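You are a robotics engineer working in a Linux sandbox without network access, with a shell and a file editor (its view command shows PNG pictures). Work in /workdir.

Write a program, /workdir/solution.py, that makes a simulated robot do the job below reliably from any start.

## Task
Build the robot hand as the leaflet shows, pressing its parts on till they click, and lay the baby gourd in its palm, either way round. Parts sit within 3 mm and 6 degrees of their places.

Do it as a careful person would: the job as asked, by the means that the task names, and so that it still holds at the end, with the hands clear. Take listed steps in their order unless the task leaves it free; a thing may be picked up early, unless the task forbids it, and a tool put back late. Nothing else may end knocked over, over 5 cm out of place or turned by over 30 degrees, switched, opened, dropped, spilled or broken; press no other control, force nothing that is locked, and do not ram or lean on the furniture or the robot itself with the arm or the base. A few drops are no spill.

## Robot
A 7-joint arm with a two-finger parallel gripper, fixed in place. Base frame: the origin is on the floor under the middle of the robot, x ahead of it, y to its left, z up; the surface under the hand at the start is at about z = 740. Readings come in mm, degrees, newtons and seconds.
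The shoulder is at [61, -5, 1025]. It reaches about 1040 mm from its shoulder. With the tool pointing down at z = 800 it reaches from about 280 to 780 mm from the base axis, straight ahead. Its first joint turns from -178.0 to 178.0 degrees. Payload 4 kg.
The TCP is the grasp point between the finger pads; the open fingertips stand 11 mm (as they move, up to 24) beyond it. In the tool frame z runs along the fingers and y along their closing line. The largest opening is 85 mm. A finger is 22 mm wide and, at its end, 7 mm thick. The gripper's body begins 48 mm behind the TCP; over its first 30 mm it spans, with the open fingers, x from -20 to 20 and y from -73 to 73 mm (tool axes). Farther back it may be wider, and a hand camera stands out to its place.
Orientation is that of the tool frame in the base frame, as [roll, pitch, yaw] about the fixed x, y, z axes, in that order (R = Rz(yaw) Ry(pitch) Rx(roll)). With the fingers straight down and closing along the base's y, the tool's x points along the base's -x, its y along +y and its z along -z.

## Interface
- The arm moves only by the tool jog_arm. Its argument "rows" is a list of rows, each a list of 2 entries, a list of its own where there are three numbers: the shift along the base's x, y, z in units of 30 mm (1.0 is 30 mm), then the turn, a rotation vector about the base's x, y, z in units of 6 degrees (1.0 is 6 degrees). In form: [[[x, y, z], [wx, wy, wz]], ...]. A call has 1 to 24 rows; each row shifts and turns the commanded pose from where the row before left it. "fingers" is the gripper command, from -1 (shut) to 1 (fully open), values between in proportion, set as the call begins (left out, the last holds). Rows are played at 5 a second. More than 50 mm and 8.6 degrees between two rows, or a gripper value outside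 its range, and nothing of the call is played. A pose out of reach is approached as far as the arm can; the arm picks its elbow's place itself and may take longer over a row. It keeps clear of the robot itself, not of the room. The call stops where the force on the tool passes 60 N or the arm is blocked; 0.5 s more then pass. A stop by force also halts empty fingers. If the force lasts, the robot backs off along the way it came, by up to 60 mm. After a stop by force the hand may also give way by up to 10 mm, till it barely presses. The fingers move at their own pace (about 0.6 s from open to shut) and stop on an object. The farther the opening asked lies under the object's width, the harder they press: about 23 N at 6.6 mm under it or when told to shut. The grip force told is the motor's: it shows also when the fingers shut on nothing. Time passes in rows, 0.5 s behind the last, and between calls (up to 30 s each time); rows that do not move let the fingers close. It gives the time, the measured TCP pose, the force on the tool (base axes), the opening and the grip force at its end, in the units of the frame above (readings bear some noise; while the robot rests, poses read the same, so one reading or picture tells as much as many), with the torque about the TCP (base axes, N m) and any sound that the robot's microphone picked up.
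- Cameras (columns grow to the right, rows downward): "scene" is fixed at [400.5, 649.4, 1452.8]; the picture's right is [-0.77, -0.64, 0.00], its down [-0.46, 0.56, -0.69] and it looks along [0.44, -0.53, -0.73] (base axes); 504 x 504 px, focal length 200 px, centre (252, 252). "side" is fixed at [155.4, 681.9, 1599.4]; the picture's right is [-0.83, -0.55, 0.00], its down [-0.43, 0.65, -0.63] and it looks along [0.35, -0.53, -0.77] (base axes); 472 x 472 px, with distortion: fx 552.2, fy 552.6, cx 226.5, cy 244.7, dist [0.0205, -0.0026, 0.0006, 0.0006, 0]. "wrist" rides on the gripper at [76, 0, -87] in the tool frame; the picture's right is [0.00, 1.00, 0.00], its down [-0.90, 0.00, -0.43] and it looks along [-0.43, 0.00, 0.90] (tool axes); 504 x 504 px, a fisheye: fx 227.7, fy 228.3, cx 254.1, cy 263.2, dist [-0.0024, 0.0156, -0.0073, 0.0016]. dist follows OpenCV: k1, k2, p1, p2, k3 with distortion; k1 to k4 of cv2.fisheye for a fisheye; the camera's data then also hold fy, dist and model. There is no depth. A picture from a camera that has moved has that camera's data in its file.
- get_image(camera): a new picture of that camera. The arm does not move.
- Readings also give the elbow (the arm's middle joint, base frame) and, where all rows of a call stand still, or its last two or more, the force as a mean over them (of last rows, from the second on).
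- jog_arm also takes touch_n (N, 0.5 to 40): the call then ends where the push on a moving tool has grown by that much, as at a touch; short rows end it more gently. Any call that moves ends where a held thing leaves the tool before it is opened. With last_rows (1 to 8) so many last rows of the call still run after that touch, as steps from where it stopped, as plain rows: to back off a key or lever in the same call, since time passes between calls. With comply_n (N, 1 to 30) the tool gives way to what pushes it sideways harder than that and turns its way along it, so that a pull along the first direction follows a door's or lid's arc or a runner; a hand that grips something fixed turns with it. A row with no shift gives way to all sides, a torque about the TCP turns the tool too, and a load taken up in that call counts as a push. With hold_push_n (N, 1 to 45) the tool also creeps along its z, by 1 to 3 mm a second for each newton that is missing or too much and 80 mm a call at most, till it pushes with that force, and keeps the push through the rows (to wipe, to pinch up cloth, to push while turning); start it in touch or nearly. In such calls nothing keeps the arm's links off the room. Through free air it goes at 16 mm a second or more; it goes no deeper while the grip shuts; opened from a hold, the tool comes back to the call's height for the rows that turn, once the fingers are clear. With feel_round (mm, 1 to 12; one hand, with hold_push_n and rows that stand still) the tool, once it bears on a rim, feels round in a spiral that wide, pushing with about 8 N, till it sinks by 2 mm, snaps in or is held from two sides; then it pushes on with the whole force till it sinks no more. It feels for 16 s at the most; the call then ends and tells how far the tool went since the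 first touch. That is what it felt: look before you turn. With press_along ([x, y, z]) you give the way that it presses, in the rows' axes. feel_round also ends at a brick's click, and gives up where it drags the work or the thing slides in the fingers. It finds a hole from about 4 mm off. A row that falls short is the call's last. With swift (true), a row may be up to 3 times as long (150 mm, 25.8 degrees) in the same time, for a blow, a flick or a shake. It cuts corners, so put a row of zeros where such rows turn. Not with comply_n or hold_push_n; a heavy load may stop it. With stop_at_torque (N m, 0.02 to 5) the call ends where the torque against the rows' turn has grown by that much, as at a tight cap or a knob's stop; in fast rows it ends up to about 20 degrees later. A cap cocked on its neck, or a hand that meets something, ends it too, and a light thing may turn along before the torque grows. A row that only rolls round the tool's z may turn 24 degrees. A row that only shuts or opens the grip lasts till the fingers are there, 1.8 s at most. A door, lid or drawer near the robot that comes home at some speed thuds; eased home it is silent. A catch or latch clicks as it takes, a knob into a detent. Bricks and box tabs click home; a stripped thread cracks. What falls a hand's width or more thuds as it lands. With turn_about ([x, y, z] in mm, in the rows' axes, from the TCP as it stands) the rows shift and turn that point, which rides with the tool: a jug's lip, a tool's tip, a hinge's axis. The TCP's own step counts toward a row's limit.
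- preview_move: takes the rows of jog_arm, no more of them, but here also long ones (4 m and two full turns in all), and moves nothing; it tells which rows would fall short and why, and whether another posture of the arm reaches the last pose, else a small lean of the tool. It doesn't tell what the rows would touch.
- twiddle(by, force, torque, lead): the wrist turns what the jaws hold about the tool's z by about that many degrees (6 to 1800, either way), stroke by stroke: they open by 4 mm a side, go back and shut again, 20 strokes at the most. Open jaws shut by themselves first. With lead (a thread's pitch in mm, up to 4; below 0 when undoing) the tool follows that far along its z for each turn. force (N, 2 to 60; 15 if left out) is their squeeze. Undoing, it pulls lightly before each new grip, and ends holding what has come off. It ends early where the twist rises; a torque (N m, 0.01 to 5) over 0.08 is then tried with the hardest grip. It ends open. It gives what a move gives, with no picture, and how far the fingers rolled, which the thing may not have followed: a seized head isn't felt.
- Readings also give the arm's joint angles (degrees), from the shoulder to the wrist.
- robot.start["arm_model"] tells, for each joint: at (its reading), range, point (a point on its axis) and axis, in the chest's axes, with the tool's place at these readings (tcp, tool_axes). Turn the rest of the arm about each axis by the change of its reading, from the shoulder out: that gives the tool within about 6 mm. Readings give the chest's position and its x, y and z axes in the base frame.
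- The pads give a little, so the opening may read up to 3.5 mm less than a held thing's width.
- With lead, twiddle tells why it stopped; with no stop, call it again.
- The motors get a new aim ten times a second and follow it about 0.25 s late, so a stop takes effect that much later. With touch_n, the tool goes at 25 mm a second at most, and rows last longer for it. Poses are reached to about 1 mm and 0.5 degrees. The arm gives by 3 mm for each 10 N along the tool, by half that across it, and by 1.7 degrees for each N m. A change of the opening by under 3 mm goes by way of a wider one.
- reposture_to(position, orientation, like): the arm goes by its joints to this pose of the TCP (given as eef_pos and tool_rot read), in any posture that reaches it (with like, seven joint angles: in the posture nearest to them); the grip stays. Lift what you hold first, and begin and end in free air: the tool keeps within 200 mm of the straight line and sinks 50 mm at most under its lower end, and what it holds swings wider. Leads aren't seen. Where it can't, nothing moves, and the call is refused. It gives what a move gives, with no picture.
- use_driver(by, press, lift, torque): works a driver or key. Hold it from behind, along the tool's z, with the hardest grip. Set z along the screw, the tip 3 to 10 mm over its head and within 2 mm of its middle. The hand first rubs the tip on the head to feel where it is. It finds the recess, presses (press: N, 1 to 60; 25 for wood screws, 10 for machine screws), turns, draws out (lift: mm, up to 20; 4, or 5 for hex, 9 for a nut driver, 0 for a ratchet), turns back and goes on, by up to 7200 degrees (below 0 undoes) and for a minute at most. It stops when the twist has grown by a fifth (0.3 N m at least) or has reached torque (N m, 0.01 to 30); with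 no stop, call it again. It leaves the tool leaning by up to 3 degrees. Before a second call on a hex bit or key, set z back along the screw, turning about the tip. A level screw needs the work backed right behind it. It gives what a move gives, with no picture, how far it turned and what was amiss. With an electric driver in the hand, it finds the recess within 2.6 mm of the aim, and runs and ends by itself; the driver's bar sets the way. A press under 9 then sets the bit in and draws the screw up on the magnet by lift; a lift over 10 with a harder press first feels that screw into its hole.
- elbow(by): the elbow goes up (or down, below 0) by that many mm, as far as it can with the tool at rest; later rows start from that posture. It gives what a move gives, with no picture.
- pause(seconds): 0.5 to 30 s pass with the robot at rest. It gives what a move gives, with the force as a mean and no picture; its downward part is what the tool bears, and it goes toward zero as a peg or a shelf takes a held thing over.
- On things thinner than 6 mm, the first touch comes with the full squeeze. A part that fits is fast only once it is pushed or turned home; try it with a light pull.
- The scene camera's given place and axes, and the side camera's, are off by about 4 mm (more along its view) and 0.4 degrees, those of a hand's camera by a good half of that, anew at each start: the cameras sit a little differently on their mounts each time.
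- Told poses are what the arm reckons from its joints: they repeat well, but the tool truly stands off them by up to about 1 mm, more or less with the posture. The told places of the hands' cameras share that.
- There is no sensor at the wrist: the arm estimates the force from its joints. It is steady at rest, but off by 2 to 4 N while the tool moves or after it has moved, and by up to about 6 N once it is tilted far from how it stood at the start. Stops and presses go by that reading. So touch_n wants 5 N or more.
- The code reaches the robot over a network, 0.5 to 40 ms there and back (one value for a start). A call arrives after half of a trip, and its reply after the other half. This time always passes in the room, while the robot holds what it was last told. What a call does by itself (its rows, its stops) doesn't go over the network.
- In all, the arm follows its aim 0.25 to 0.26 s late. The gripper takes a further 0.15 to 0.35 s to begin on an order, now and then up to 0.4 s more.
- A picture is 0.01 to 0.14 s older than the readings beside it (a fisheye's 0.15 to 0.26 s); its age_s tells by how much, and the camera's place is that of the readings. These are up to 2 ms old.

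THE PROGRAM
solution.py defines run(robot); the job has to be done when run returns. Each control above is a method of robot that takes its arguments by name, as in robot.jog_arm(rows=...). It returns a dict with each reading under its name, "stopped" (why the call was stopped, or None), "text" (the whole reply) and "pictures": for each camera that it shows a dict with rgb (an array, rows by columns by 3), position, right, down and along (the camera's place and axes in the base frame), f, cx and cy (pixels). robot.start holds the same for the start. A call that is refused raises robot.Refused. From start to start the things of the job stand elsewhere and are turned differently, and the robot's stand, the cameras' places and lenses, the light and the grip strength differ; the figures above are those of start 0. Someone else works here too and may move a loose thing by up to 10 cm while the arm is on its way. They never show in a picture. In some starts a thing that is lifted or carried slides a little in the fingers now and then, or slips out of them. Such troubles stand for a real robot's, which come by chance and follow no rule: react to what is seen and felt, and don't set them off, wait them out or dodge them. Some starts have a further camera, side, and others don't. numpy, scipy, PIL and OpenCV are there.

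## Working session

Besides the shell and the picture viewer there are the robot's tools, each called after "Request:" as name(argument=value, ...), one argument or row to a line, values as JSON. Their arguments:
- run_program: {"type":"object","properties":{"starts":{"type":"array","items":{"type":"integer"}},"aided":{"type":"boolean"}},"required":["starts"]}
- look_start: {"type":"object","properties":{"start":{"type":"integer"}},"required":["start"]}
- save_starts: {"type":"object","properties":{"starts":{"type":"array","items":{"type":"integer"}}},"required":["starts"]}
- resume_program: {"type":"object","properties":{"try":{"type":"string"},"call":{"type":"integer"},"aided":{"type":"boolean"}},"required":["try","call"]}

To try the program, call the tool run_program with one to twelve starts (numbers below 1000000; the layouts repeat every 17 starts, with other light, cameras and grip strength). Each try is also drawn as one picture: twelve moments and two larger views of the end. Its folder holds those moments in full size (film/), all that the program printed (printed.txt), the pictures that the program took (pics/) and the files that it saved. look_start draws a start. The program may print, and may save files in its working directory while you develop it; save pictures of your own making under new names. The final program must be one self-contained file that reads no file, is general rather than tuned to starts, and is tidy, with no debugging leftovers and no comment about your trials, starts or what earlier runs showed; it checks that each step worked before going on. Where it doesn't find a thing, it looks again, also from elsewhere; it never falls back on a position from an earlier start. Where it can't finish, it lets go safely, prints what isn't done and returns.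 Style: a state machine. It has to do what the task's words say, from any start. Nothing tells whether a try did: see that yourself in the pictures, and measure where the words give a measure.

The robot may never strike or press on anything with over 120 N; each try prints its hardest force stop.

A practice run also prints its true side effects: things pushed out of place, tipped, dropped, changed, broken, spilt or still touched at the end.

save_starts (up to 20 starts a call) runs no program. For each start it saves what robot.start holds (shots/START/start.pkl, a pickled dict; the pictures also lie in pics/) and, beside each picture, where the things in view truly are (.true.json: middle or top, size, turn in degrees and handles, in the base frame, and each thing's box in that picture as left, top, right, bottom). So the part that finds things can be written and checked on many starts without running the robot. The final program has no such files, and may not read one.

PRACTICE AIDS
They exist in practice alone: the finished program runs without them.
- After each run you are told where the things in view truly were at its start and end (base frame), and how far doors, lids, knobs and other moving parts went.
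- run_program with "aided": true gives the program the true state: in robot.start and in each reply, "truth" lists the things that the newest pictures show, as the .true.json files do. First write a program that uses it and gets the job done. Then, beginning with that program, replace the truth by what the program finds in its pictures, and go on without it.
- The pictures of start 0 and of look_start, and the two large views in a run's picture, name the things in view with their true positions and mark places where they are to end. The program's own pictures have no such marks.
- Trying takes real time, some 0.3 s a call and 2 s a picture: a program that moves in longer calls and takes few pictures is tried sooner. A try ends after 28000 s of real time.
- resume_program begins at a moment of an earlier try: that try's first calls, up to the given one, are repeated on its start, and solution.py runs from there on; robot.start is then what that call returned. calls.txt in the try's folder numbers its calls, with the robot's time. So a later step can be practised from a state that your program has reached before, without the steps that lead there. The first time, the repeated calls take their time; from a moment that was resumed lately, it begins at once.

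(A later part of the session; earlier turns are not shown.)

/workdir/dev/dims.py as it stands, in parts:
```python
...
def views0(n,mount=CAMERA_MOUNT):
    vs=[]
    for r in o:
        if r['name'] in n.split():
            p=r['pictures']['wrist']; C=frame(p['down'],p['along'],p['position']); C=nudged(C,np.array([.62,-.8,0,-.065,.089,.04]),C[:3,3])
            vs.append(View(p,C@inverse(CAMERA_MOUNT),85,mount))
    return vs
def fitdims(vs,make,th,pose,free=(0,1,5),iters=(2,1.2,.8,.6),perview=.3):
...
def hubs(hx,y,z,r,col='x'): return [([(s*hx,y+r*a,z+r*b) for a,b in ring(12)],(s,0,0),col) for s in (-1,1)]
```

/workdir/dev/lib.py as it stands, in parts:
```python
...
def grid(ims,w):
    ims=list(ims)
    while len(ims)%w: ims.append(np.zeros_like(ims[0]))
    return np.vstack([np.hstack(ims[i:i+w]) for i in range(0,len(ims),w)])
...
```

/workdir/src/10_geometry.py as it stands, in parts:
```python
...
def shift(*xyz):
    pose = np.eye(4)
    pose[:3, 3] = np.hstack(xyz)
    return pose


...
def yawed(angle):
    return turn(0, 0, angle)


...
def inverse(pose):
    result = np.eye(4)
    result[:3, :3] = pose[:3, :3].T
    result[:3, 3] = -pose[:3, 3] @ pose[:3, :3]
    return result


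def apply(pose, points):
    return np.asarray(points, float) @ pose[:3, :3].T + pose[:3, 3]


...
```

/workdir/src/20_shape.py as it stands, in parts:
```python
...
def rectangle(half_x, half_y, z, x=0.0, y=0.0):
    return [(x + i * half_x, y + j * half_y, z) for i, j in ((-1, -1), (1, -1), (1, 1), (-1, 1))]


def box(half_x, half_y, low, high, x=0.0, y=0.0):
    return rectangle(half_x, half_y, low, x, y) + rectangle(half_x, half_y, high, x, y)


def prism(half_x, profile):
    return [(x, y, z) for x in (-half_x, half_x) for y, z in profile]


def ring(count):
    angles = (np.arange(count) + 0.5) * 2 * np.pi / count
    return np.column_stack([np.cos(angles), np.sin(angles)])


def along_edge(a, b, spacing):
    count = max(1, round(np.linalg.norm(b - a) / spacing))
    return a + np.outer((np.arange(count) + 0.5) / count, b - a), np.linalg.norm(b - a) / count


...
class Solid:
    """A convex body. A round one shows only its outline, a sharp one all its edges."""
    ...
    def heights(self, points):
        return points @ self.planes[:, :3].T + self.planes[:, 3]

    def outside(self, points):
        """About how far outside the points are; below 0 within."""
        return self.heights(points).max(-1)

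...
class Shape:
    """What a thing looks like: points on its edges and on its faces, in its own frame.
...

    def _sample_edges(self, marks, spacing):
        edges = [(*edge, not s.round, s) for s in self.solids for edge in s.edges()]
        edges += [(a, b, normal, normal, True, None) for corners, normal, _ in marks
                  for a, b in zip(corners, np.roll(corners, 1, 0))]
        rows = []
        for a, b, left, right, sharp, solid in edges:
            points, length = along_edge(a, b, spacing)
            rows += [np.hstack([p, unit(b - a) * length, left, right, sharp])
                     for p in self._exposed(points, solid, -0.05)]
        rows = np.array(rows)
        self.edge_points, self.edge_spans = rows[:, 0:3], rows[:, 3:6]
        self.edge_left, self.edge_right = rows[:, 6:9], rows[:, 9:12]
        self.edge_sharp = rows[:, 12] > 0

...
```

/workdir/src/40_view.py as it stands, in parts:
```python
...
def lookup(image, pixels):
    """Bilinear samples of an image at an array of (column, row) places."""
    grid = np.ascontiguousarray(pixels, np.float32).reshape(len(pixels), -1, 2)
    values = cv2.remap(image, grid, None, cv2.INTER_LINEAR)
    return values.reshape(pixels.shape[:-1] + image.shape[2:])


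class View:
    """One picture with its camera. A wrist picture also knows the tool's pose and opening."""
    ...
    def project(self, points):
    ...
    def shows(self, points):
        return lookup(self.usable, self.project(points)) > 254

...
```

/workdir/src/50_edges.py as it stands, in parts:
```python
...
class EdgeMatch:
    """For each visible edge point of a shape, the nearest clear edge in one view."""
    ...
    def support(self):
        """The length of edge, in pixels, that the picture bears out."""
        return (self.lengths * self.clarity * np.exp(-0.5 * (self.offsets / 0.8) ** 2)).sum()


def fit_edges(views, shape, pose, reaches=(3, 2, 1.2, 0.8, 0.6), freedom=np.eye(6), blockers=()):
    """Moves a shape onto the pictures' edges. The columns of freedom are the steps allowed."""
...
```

View /workdir/v/a.png

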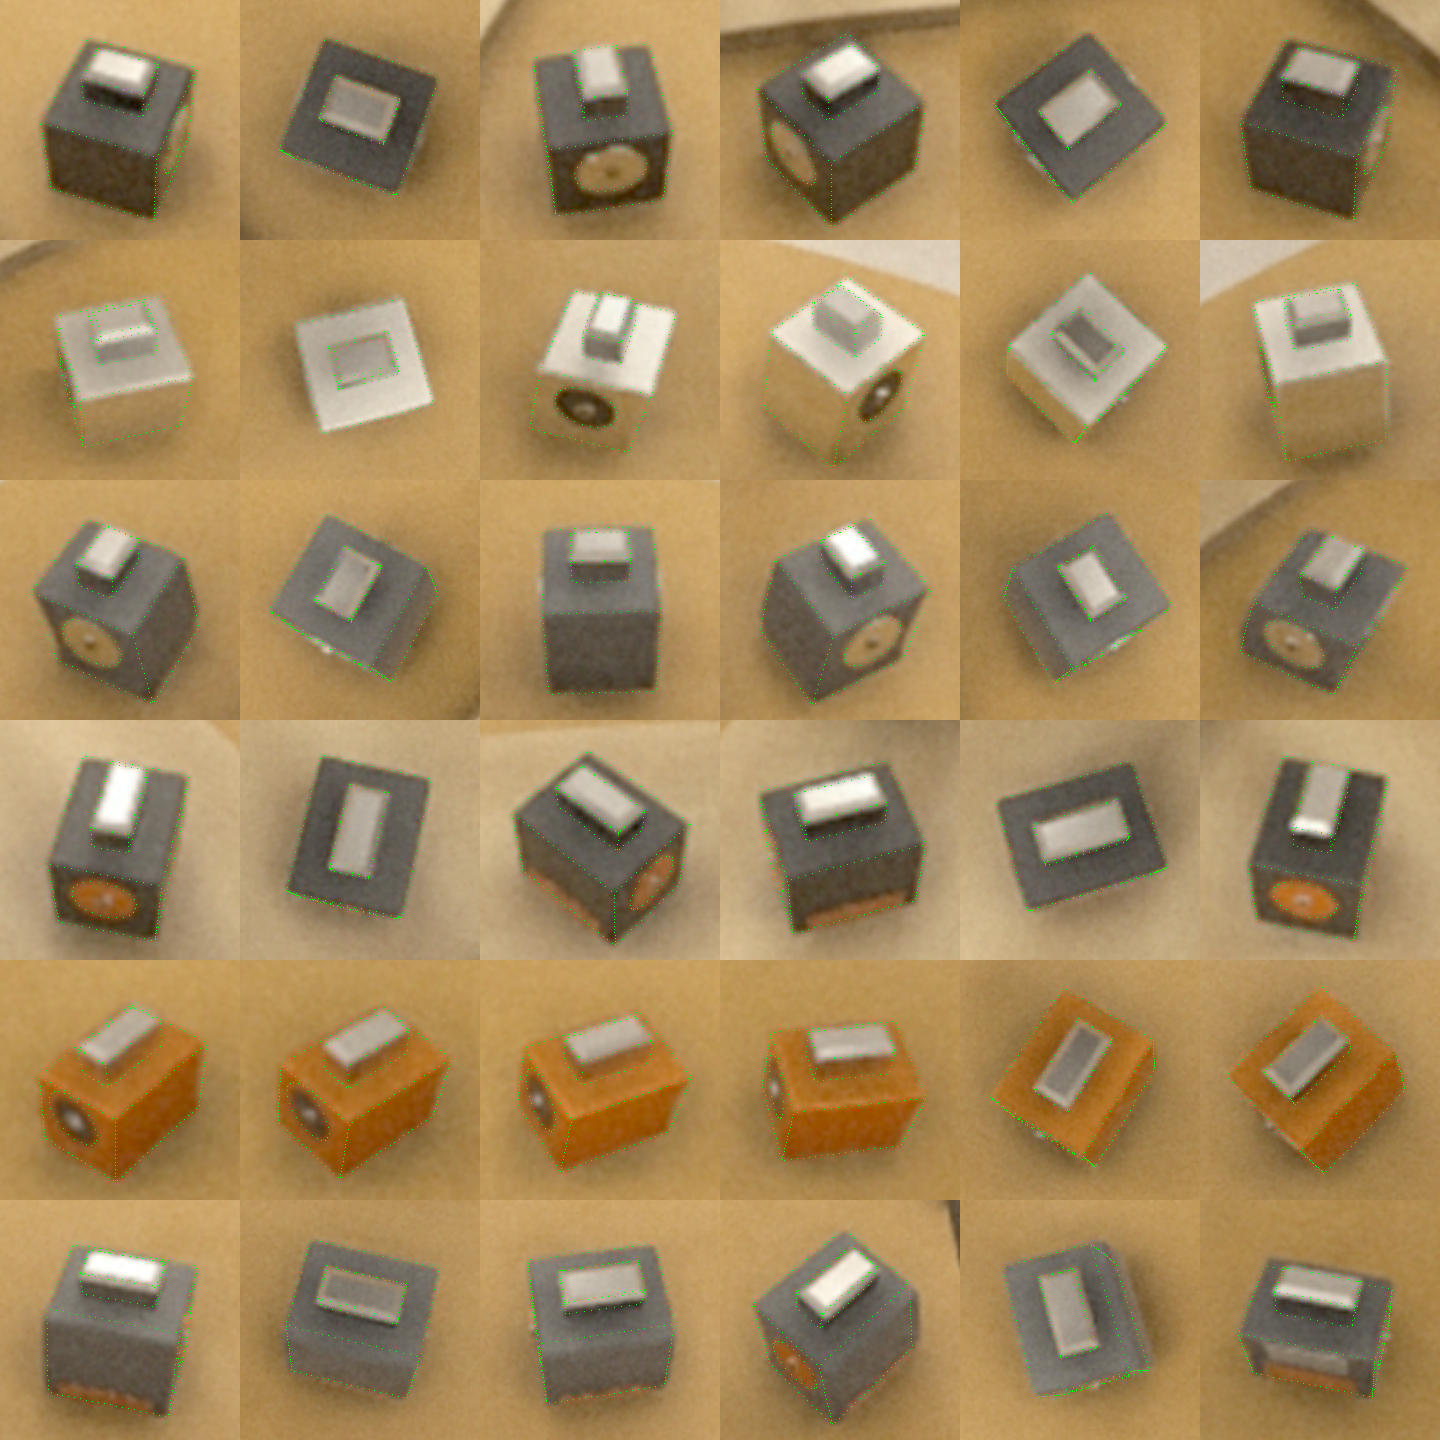

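```bash
cd /workdir; python3 - <<'EOF'
p='src/20_shape.py'; s=open(p).read()
s=s.replace('''            points, length = along_edge(a, b, spacing)
            rows +=''','''            points, length = along_edge(a, b, spacing)
            if solid and self._is_seam((a + b) / 2, np.array([left, right]), solid):
                continue
            rows +=''').replace('''    def _sample_edges(''','''    def _is_seam(self, point, normals, own):
        """Whether a face runs on, flush or nearly, into that of another solid."""
        return any((solid.planes[abs(solid.heights(point)) < 0.01, :3] @ normals.T > 0.9).any()
                   for solid in self.solids if solid is not own and solid.outside(point) < 0.01)

    def _sample_edges(''')
open(p,'w').write(s)
EOF
cat > dev/t3.py <<'EOF'
exec(open('/workdir/dev/dims.py').read())
M=shift(0,0,-3.2)@np.load('dev/mount0.npy')
def link(t):
    hx,y0,lean,h,k,px,py,ph,hy,hz,hr=t
    return Shape([Solid(box(hx,y0,0,k)),Solid(rectangle(hx,y0,k)+rectangle(hx,y0,h,y=lean)),Solid(box(px,py,h,h+ph,y=lean))],hubs(hx+.5,hy,hz,hr))
def tip(t):
    hx,hy,lean,H,p,a1,a2,a3,b1,b2,b3,l1,l2,l3=t
    R=ring(16); S=lambda p: np.sign(R)*(abs(R)/abs(R).max())**(p/10)
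    secs=[(0,hx,hy,0,p),(8,hx,hy,0,p),(19,a1,b1,l1,p+1),(26,a2,b2,l2,p+2),(30,a3,b3,l3,p+3),(H,a3*.45,b3*.45,lean,p+3)]
    return Shape([Solid([(x*a,y*b+l,z) for z,a,b,l,q in secs for x,y in S(q)],round_=True)])
def board(t): return Shape([Solid(box(t[0],t[1],0,t[2])),Solid(box(t[3],t[4],t[2],t[5]))],[(rectangle(t[6],t[6],t[2]+.6,i*t[7],j*t[8]),UP,'x') for i in(-1,1) for j in (-1,1)])
def cover(t): return Shape([Solid(box(t[0],t[1],t[2]-.01,t[2])),Solid(box(t[3],t[4],t[2],t[5]))])
def pad(t): return Shape([Solid(prism(t[0],[(0,0),(s*t[1],0),(s*t[1],t[2]),(0,t[3])])) for s in (-1,1)])
X=[-79,-75,-66,-50,-25,0,25,48,60,68,72]
def gourd(t): return Shape([Solid([(X[k],t[11+k]+t[k]*a,t[22+k]+t[k]*b) for k in (i,i+1) for a,b in ring(16)],round_=True) for i in range(10)],spacing=5)
ims=[]
for n,mk,xyz,yaw,th in [('fm',link,(491,505,740),-151,[12,12,0,24,8,6,4,7,0,15,7]),('fl',link,(350,388,740),68,[12,12,4,25,8,6,4,7,2,16,7]),('fu',link,(365,277,740),-76,[12,12,-5,23,8,6,4,7,-3,15,7]),
   ('tm',link,(464,-284,749),-138,[15,12,0,24,8,8.5,4,7,0,15,7]),('tl',link,(761,-332,740),-27.4,[15,12,-4,25,8,8.5,4,7,-2,16,7]),('tu',link,(671.8,-409,740),132.4,[15,12,5,23,8,8.5,4,7,3,15,7]),
   ('ft',tip,(641,271,740),94,[12,12,-5,32,3,11.5,9.5,6,11.5,9.5,6,-3.5,-5,-5]),('tt',tip,(689,-171,740),None,[15,12,5,32,3,14.5,12,8,11.5,9.5,6,3.5,5,5]),
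   ('board',board,(554,-135,749),-32,[35.5,17.5,2,9,9,17,4,26,8]),('cover',cover,(354,-60,740),107,[42,23,8,23,6,17.5]),('pad',pad,(423,-465,740),159,[38,22,22,15]),
   ('gourd',gourd,(448,-166,773),-90,[8,16,22,24.5,24,22,20.5,20,18,12,6]+[0]*22)]:
    vs=views0(n,M); sh=mk(th); best=[]
    for a in ([yaw] if yaw else range(0,360,20)):
        T=fit_edges(vs,sh,shift(xyz)@yawed(a),(4,4,3,3,2,2,1),np.eye(6)[:,[0,1,5]]); best.append((sum(EdgeMatch(v,sh,T,.6).support() for v in vs),a,T))
    best.sort(key=lambda b:-b[0]); print(n,[(int(b[0]),b[1]) for b in best[:5]])
    im=fitdims(vs,mk,th,best[0][2],(0,1,5),(2,1.5,1,.8,.6,.6))[2][1:7]
    if mk is not link: ims+=im
cv2.imwrite('v/a.png',grid(ims,6))
EOF
time python3 dev/t3.py
```

```text
fm [(2190, -151)]
  th [11.6  11.65 -0.02 24.23  8.    6.02  4.02  6.52 -0.04 15.07  7.23] pose [491.25 504.58 740.  ] -151.3 tilt 0.0 supp 0.73 d 0.16
fl [(1734, 68)]
  th [11.54 11.54  4.01 25.11  9.45  6.05  4.01  6.84  2.05 16.02  7.05] pose [349.86 387.87 740.  ] 68.1 tilt 0.0 supp 0.59 d 0.16
fu [(1943, -76)]
  th [11.71 11.55 -5.02 23.06  8.21  5.77  3.9   6.65 -2.57 14.61  7.12] pose [365.19 276.81 740.  ] -75.9 tilt 0.0 supp 0.7 d 0.19
tm [(2260, -138)]
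  th [14.59 11.71  0.06 24.1   8.03  8.48  3.84  6.36  0.07 14.73  7.09] pose [ 463.91 -284.45  749.  ] -138.0 tilt 0.0 supp 0.72 d 0.19
tl [(2031, -27.4)]
  th [14.73 11.5  -4.11 24.52  7.58  8.46  4.    7.1  -1.58 16.94  7.75] pose [ 760.99 -331.96  740.  ] -27.3 tilt 0.0 supp 0.66 d 0.18
tu [(2333, 132.4)]
  th [14.73 11.49  4.81 23.29  9.05  8.39  4.02  6.45  2.3  14.84  7.03] pose [ 671.52 -409.05  740.  ] 131.9 tilt 0.0 supp 0.67 d 0.24
ft [(842, 94)]
  th [11.91 11.84 -5.   32.    4.46 11.67  9.67  7.38 11.46  9.94  7.61 -2.84 -5.91 -6.58] pose [641.07 270.53 740.  ] 93.8 tilt 0.0 supp 0.84 d 0.16
tt [(971, 260), (971, 240), (971, 280), (944, 300), (532, 100)]
  th [15.   12.02  5.   32.    4.46 14.7  12.35  8.89 11.14  9.97  7.66  3.01  5.74  6.57] pose [ 687.58 -171.1   740.  ] -95.8 tilt 0.0 supp 0.86 d 0.12
board [(3896, -32)]
  th [35.4  17.33  2.45  9.09  9.24 17.29  3.99 25.06  9.04] pose [ 554.09 -135.49  749.  ] -31.8 tilt 0.0 supp 0.79 d 0.25
cover [(3581, 107)]
  th [41.86 22.77  7.67 22.57  4.68 16.6 ] pose [353.64 -59.75 740.  ] 107.3 tilt 0.0 supp 0.84 d 0.2
pad [(3605, 159)]
  th [37.86 21.87 22.21 13.53] pose [ 422.71 -465.09  740.  ] 159.3 tilt 0.0 supp 0.68 d 0.22
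gourd [(1108, -90)]
  th [ 7.95 16.63 24.27 26.22 25.72 24.33 22.01 22.6  18.87  9.53  2.18  0.46  1.06  0.83  0.28 -0.95 -1.19 -0.65 -0.15  0.37  0.59 -0.64  0.88  1.4   1.5   1.07  0.1  -0.58
 -1.55 -2.81 -3.01 -2.6  -2.94] pose [ 448.61 -165.89  773.  ] -89.9 tilt 0.0 supp 0.56 d 0.26
real	0m34.529s
user	0m37.249s
sys	0m0.335s
```

View /workdir/v/a.png

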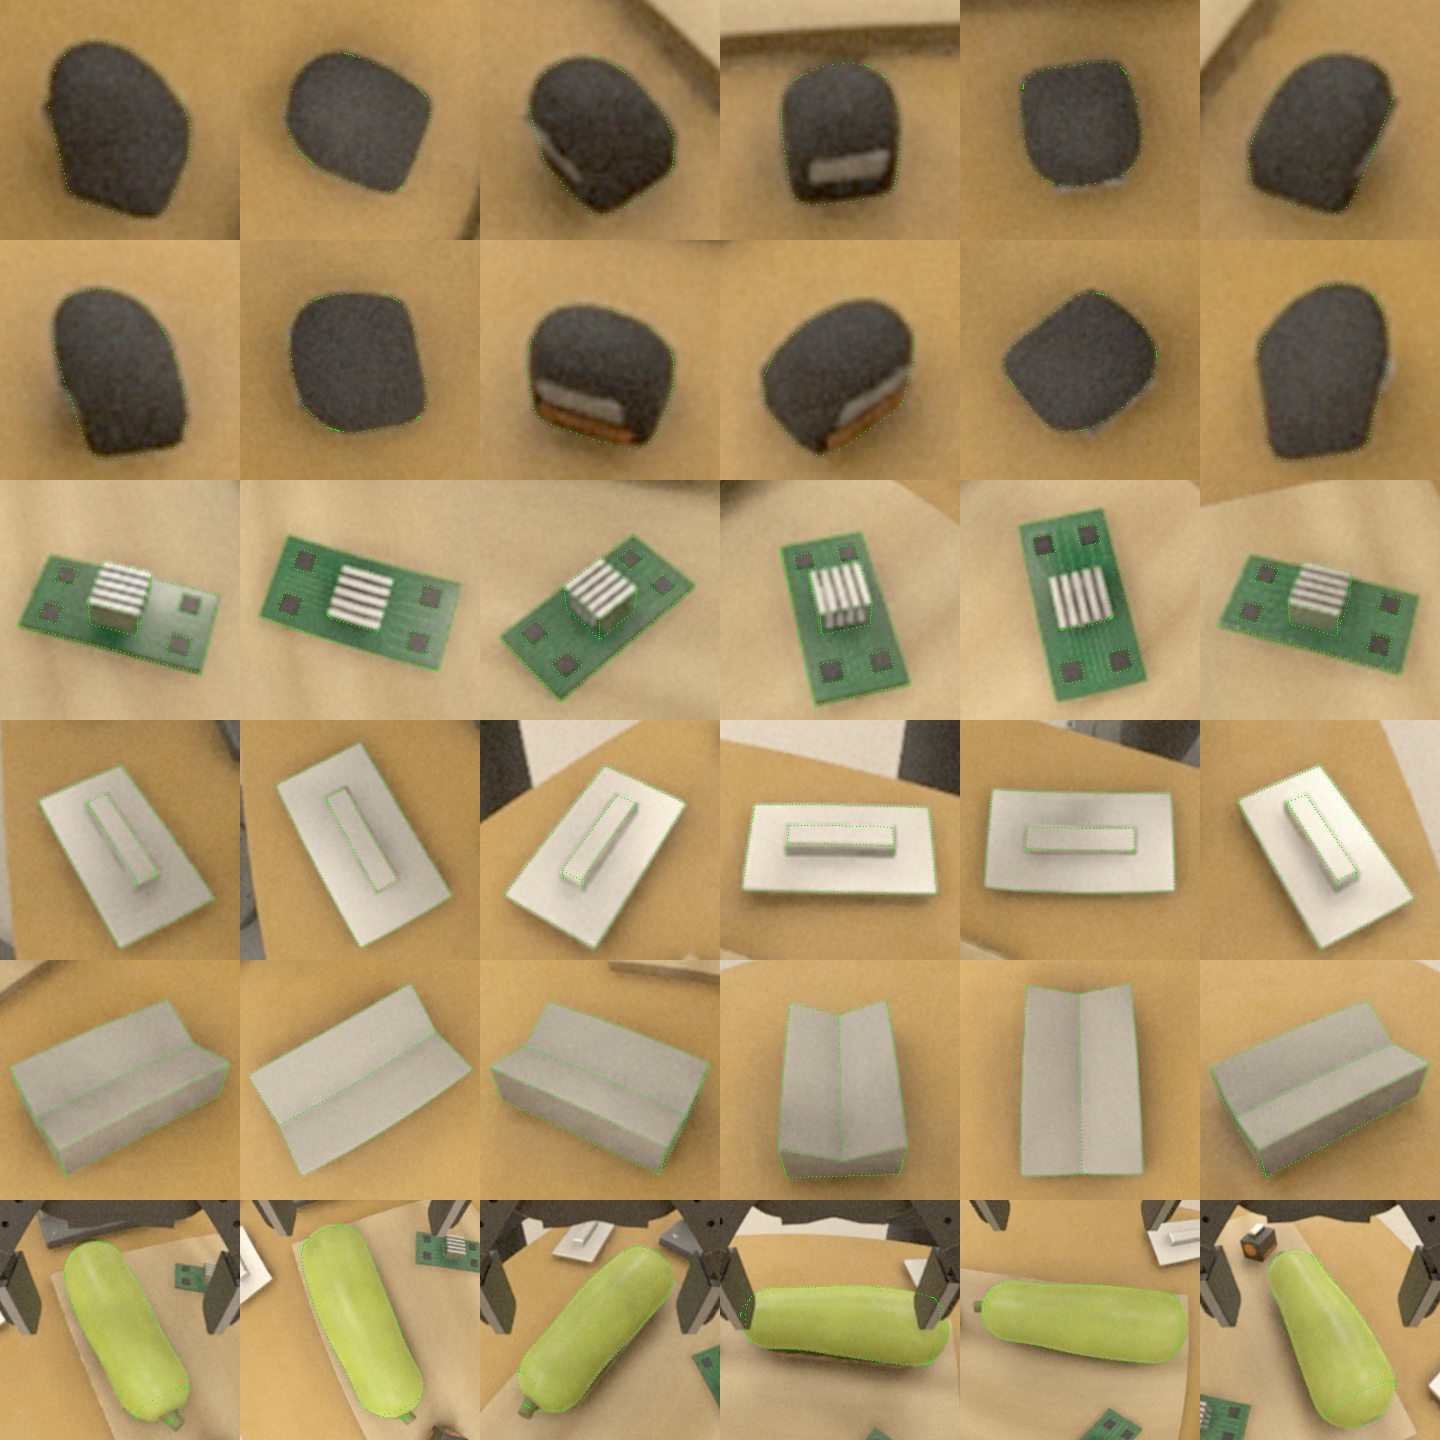

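```bash
cd /workdir; cat > dev/t4.py <<'EOF'
exec(open('/workdir/dev/dims.py').read())
M=shift(0,0,-3.2)@np.load('dev/mount0.npy')
def stand(t):
    bx,by,bh,px,py,ph,kx,ky,kz,tx,ty,cy,cx,cw,fx,fy0,fy1,fz,r1,y1,r2,az,ya,yb,yc,xa,xb=t
    out=[(-px,ya),(-xa,yc),(xb,yc),(px,yb),(px,py-5),(px-5,py),(5-px,py),(-px,py-5)]
    cyl=lambda r,a,b: Solid([(r*c,y,az+r*s) for c,s in ring(16) for y in (a,b)],round_=True)
    return Shape([Solid(box(bx,by,0,bh)),Solid([(x,y,z) for x,y in out for z in (bh,ph)])]+[Solid(box(6,4,ph,kz,x,ky)) for x in (-kx,0,kx)]+[Solid(box(8.5,4,ph,kz,tx,ty)),
       Solid(prism(fx,[(fy0,bh),(fy1,bh),(fy1,fz),(fy0,fz)])),cyl(r1,yc,y1),cyl(r2,y1,fy1)],[(rectangle(cx,cw,ph,0,cy),UP,'x')],spacing=5)
vs=views0('stand standnear',M)
th=[80,90,16,65,86,52,46,72,59,-22,-28,22,36.2,18.2,26,-86,-78,64,15,-66,20,40,-18,2,-40,52,38]
th,T,ims=fitdims(vs,stand,th,shift(514,59.7,740)@yawed(-91.3),(0,1,5),(3,2,1.5,1,.6))
P=np.array([[548.79,112.82,789.9],[506.93,113.9,789.33],[546.49,5.2,790.03],[485.16,32.2,789.05],[439.46,126.25,753.88],[436.88,-3.97,754.26]])+[0,0,3.2]
print(apply(inverse(T),P))
A=np.array([756.3,236.5,740]); e=np.array([56.8,-416.2,0]); e/=np.linalg.norm(e); up=np.array([0.493,0.0673,0.867])
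w=View(pickle.load(open('runs/003_start0/out.pkl','rb'))[30])
u,v=np.meshgrid(335+np.arange(-54,54,0.15),48+np.arange(54,-54,-0.15))
lf=lookup(w.rgb[...,::-1].copy(),w.project(A+u[...,None]*e+v[...,None]*up))[:720,:720]
vs=views0('standfar',M); X,Y=np.meshgrid(np.arange(1150,70,-1.5),np.arange(540,-540,-1.5),indexing='ij'); G=np.stack([X,Y,X*0+749],-1)
st=np.array([np.where(v.shows(G)[...,None],lookup(v.rgb[...,::-1].copy(),v.project(G)),np.nan) for v in vs]); om=np.nan_to_num(np.nanmedian(st,0)).astype(np.uint8)
cv2.imwrite('v/a.png',grid([ims[0],ims[2],(255*(lf/255)**.6).astype(np.uint8),om],2))
EOF
time python3 dev/t4.py 2>&1 | grep -v -i warn
```

```text
  st=np.array([np.where(v.shows(G)[...,None],lookup(v.rgb[...,::-1].copy(),v.project(G)),np.nan) for v in vs]); om=np.nan_to_num(np.nanmedian(st,0)).astype(np.uint8)
  th [ 79.66  89.49  14.81  63.83  84.83  52.47  43.99  70.13  58.45 -21.95 -25.99  22.    35.91  17.92  29.16 -84.09 -77.49  64.3   17.1  -64.65  22.73  39.25 -18.15   2.12
 -40.68  49.96  35.95] pose [514.2   59.76 740.  ] -91.2 tilt 0.0 supp 0.73 d 0.29
[[-53.76  33.49  53.1 ]
 [-53.97  -8.39  52.53]
 [ 53.88  33.42  53.23]
 [ 28.16 -28.46  52.25]
 [-64.92 -76.1   17.08]
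 [ 65.32 -75.98  17.46]]
real	0m12.876s
user	0m12.983s
sys	0m0.608s
```

View /workdir/v/a.png

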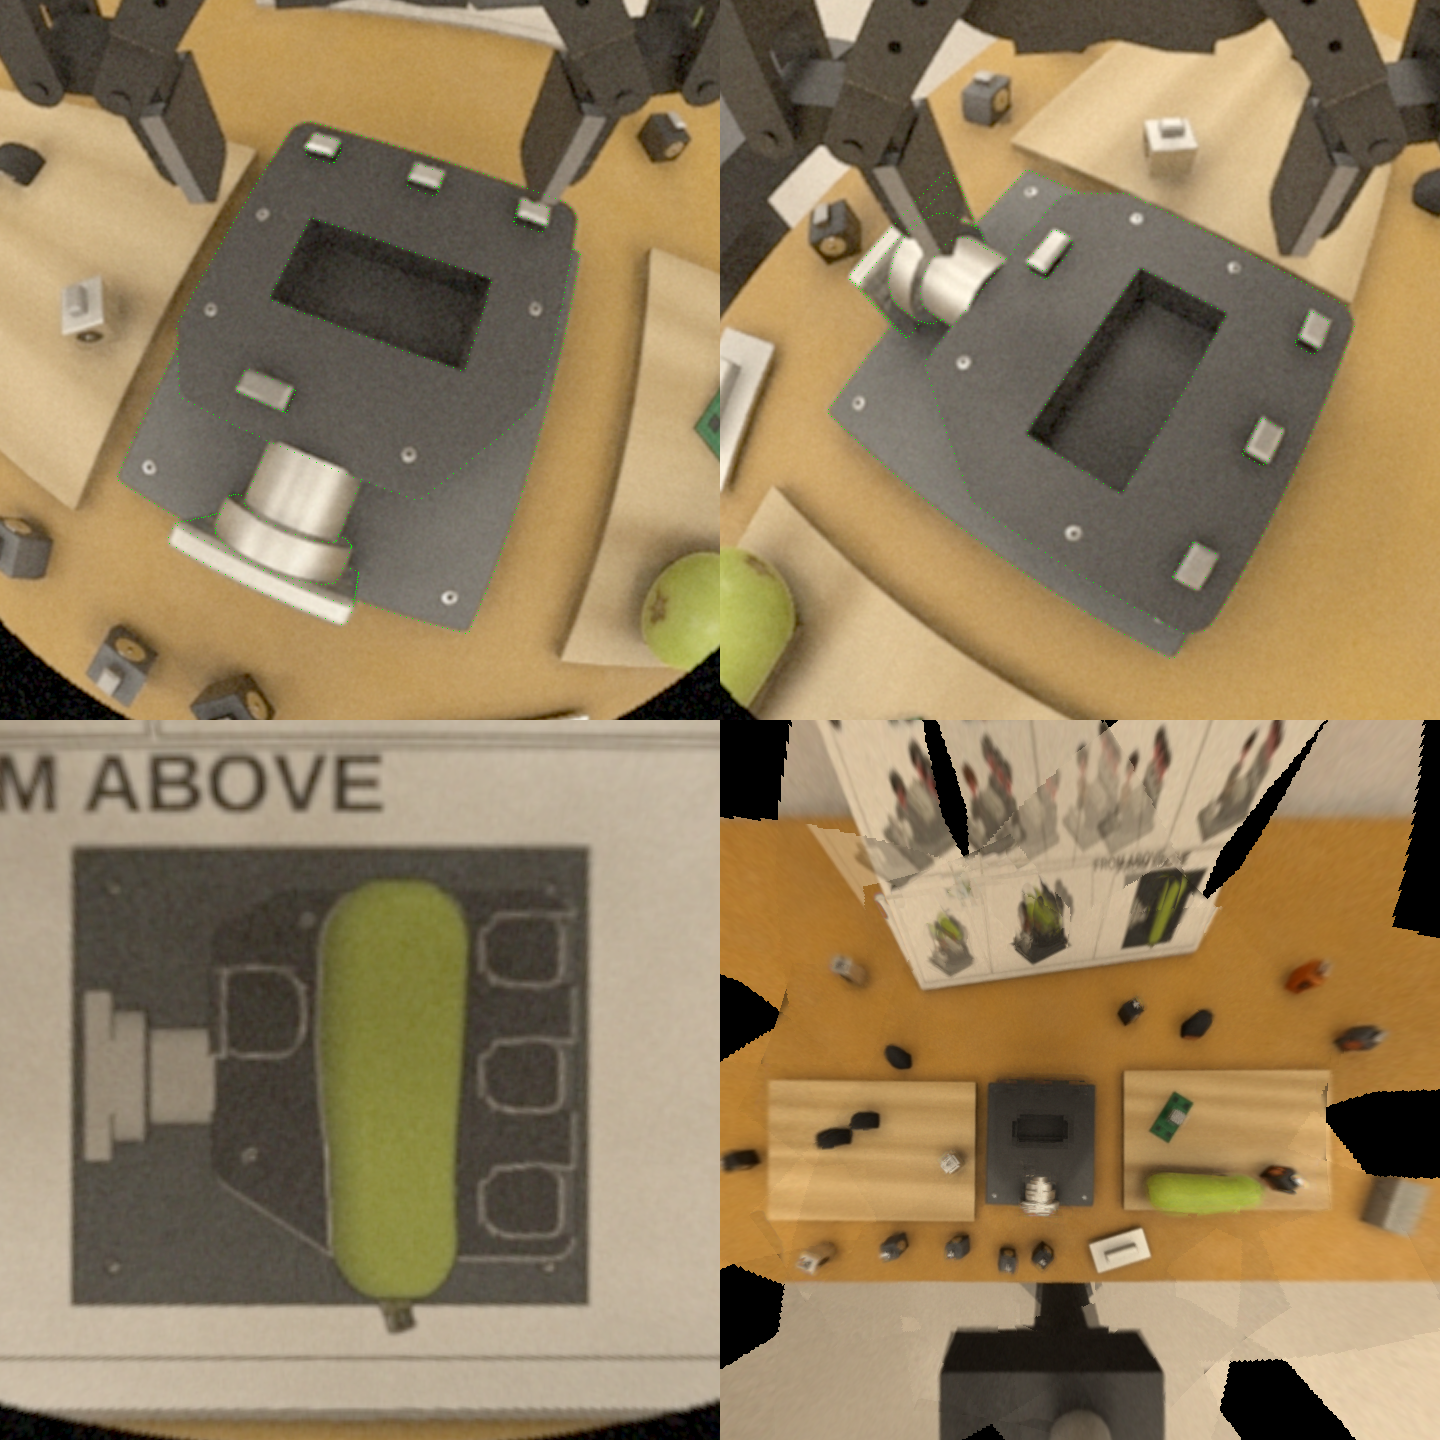

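```bash
cd /workdir && ls . src dev runs && cat src/10_geometry.py src/20_shape.py src/30_gripper.py
```

```text
.:
dev
pics
runs
shots
solution.py
src
start0
v

dev:
ba0.py
base.py
cal0.npy
dims.py
exp1.py
exphead.py
lib.py
mount0.npy
t1.py
t2.py
t3.py
t4.py
vw.py

runs:
002_start0
003_start0
004_start0
005_start0
006_start0
007_start0
008_start0

src:
10_geometry.py
20_shape.py
30_gripper.py
40_view.py
50_edges.py
import itertools
from functools import lru_cache

import cv2
import numpy as np
from scipy import ndimage
from scipy.optimize import least_squares, linear_sum_assignment
from scipy.spatial import ConvexHull
from scipy.spatial.transform import Rotation

TABLE_Z = 740.0
PLANK_Z = TABLE_Z + 9.0
UP = np.array([0.0, 0.0, 1.0])


# ---------------------------------------------------------------------------
# Poses (4 x 4 matrices; mm and degrees)
# ---------------------------------------------------------------------------

def unit(v):
    v = np.asarray(v, float)
    return v / (np.linalg.norm(v, axis=-1, keepdims=True) + 1e-12)


def wrap(angle):
    return (angle + 180.0) % 360.0 - 180.0


def shift(*xyz):
    pose = np.eye(4)
    pose[:3, 3] = np.hstack(xyz)
    return pose


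def turn(*rotvec):
    pose = np.eye(4)
    pose[:3, :3] = cv2.Rodrigues(np.radians(np.hstack(rotvec).astype(float)))[0]
    return pose


def yawed(angle):
    return turn(0, 0, angle)


def frame(y_axis, z_axis, origin=(0, 0, 0)):
    """The pose with this y axis, and its z axis as near to the given one as can be."""
    y = unit(y_axis)
    x = unit(np.cross(y, z_axis))
    pose = shift(origin)
    pose[:3, :3] = np.column_stack([x, y, np.cross(x, y)])
    return pose


def inverse(pose):
    result = np.eye(4)
    result[:3, :3] = pose[:3, :3].T
    result[:3, 3] = -pose[:3, 3] @ pose[:3, :3]
    return result


def apply(pose, points):
    return np.asarray(points, float) @ pose[:3, :3].T + pose[:3, 3]


def turn_between(a, b):
    """The rotation vector, in base axes, that takes pose a to pose b."""
    return Rotation.from_matrix(b[:3, :3] @ a[:3, :3].T).as_rotvec(degrees=True)


def nudged(pose, step, pivot):
    """The pose turned by step[3:] about a point, then shifted by step[:3]."""
    return shift(pivot + step[:3]) @ turn(step[3:]) @ shift(-pivot) @ pose


def gap(a, b):
    """Distance and angle between two poses."""
    return np.linalg.norm(a[:3, 3] - b[:3, 3]), np.linalg.norm(turn_between(a, b))


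def angle_between(a, b):
    return np.degrees(np.arccos(np.clip(unit(a) @ unit(b), -1, 1)))


def bearing(v):
    return np.degrees(np.arctan2(v[1], v[0]))


def tilt_of(pose):
    return angle_between(pose[:3, 2], UP)


# ---------------------------------------------------------------------------
# Shapes: unions of convex solids, with flat marks on them
# ---------------------------------------------------------------------------

def rectangle(half_x, half_y, z, x=0.0, y=0.0):
    return [(x + i * half_x, y + j * half_y, z) for i, j in ((-1, -1), (1, -1), (1, 1), (-1, 1))]


def box(half_x, half_y, low, high, x=0.0, y=0.0):
    return rectangle(half_x, half_y, low, x, y) + rectangle(half_x, half_y, high, x, y)


def prism(half_x, profile):
    return [(x, y, z) for x in (-half_x, half_x) for y, z in profile]


def ring(count):
    angles = (np.arange(count) + 0.5) * 2 * np.pi / count
    return np.column_stack([np.cos(angles), np.sin(angles)])


def along_edge(a, b, spacing):
    count = max(1, round(np.linalg.norm(b - a) / spacing))
    return a + np.outer((np.arange(count) + 0.5) / count, b - a), np.linalg.norm(b - a) / count


def over_face(corners, normal, spacing):
    """Evenly spread points of a flat convex polygon, and the area that each stands for."""
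    centre = corners.mean(0)
    u = unit(np.cross(normal, np.eye(3)[np.argmin(abs(normal))]))
    axes = np.array([u, np.cross(normal, u)])
    flat = (corners - centre) @ axes.T
    outline = ConvexHull(flat)
    ticks = [along_edge(np.array([low]), np.array([high]), spacing)[0][:, 0]
             for low, high in zip(flat.min(0), flat.max(0))]
    cells = np.array(list(itertools.product(*ticks)))
    cells = cells[(cells @ outline.equations[:, :2].T + outline.equations[:, 2] < 0).all(1)]
    points = centre + cells @ axes if len(cells) else centre[None]
    return points, outline.volume / len(points)


class Solid:
    """A convex body. A round one shows only its outline, a sharp one all its edges."""

    def __init__(self, corners, colour=None, round_=False):
        self.corners = np.array(corners, float)
        self.colour, self.round = colour, round_
        planes = ConvexHull(self.corners).equations
        self.planes = planes[np.unique(planes.round(4) + 0.0, axis=0, return_index=True)[1]]
        self.on_plane = abs(self.heights(self.corners)) < 1e-5

    def heights(self, points):
        return points @ self.planes[:, :3].T + self.planes[:, 3]

    def outside(self, points):
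        """About how far outside the points are; below 0 within."""
        return self.heights(points).max(-1)

    def faces(self):
        return [(self.corners[on], plane[:3]) for on, plane in zip(self.on_plane.T, self.planes)]

    def edges(self):
        shared = self.on_plane.T.astype(int) @ self.on_plane
        for i, j in zip(*np.nonzero(np.triu(shared == 2, 1))):
            a, b = self.corners[self.on_plane[:, i] & self.on_plane[:, j]]
            yield a, b, self.planes[i, :3], self.planes[j, :3]

    def hides(self, points, eye):
        start = self.heights(points) + 0.05
        rate = self.heights(eye) - start + 1e-9
        crossing = -start / rate
        enter = np.where(rate < 0, crossing, 0).max(1)
        leave = np.where(rate > 0, crossing, 1).min(1)
        return enter < leave


class Shape:
    """What a thing looks like: points on its edges and on its faces, in its own frame.

    A mark is (corners in order, outward normal, colour).
    """

    def __init__(self, solids, marks=(), spacing=3.0):
        self.solids = solids
        self.corners = np.vstack([s.corners for s in solids])
        self.centre = (self.corners.min(0) + self.corners.max(0)) / 2
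        self.radius = np.linalg.norm(self.corners - self.centre, axis=1).max()
        marks = [(np.array(c, float), unit(n), colour) for c, n, colour in marks]
        self._sample_edges(marks, spacing)
        self._sample_faces(marks, spacing)

    def _exposed(self, points, own, margin):
        keep = np.ones(len(points), bool)
        for solid in self.solids:
            if solid is not own:
                keep &= solid.outside(points) > margin
        return points[keep]

    def _is_seam(self, point, normals, own):
        """Whether a face runs on, flush or nearly, into that of another solid."""
        return any((solid.planes[abs(solid.heights(point)) < 0.01, :3] @ normals.T > 0.9).any()
                   for solid in self.solids if solid is not own and solid.outside(point) < 0.01)

    def _sample_edges(self, marks, spacing):
        edges = [(*edge, not s.round, s) for s in self.solids for edge in s.edges()]
        edges += [(a, b, normal, normal, True, None) for corners, normal, _ in marks
                  for a, b in zip(corners, np.roll(corners, 1, 0))]
        rows = []
        for a, b, left, right, sharp, solid in edges:
            points, length = along_edge(a, b, spacing)
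            if solid and self._is_seam((a + b) / 2, np.array([left, right]), solid):
                continue
            rows += [np.hstack([p, unit(b - a) * length, left, right, sharp])
                     for p in self._exposed(points, solid, -0.05)]
        rows = np.array(rows)
        self.edge_points, self.edge_spans = rows[:, 0:3], rows[:, 3:6]
        self.edge_left, self.edge_right = rows[:, 6:9], rows[:, 9:12]
        self.edge_sharp = rows[:, 12] > 0

    def _sample_faces(self, marks, spacing):
        rows, colours = [], []
        for solid in self.solids:
            for corners, normal in solid.faces():
                points, area = over_face(corners, normal, spacing)
                points = self._exposed(points, solid, 0.01)
                rows += [np.hstack([p, normal * area]) for p in points]
                colours += [solid.colour] * len(points)
        rows = np.array(rows)
        self.skin, self.skin_areas = rows[:, :3], rows[:, 3:]
        self.skin_colours = np.array(colours, object)
        for corners, normal, colour in marks:
            patch = Solid(np.vstack([corners - normal, corners + normal]))
            self.skin_colours[patch.outside(self.skin) < 0] = colour

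    def visible_edges(self, eye):
        sight = eye - self.edge_points
        left = (sight * self.edge_left).sum(1) > 0
        right = (sight * self.edge_right).sum(1) > 0
        seen = np.flatnonzero(np.where(self.edge_sharp, left | right, left ^ right))
        for solid in self.solids if len(self.solids) > 1 else ():
            seen = seen[~solid.hides(self.edge_points[seen], eye)]
        return seen


# ---------------------------------------------------------------------------
# The gripper, in the tool frame
# ---------------------------------------------------------------------------

FULL_OPENING = 85.0
CAMERA_MOUNT = frame([-0.9027, 0, -0.4302], [-0.4302, 0, 0.9027], [75.7, 0, -86.5])


def barrel(radius, low, high):
    return [(*(radius * p), z) for p in ring(12) for z in (low, high)]


PALM_SOLID = Solid(rectangle(22, 30, -62) + barrel(40, -80, -145))
WRIST_SOLIDS = [
    Solid(barrel(49, -140, -360)),
    Solid(box(20, 17, -76, -130, x=82) + box(10, 17, -115, -145, x=40)),
    Solid(box(24, 50, -132, -205, x=58)),
    Solid(box(14, 20, -100, -150, x=-48)),
]


def tip_reach(opening):
    """How far beyond the TCP the fingertips stand; they swing on links."""
    return np.sqrt(57.15 ** 2 - (opening / 2 - 6.5) ** 2) - 33.4


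@lru_cache(maxsize=None)
def finger_solids(opening):
    h, t = opening / 2, tip_reach(opening)
    profiles = [
        (11.0, [(h, t), (h + 7, t), (h + 8, t - 38), (h, t - 38)]),
        (14.0, [(h + 3, t - 34), (h + 14, t - 34), (h + 31, t - 47), (h + 31, t - 58), (h, t - 50)]),
        (19.5, [(h + 1, t - 40), (h + 13, t - 44), (22, -80), (4, -70)]),
        (14.0, [(h + 19, t - 50), (h + 31, t - 52), (72, -84), (66, -95), (46, -90)]),
    ]
    return [Solid(prism(half_x, [(side * y, z) for y, z in profile]))
            for half_x, profile in profiles for side in (-1, 1)]
```

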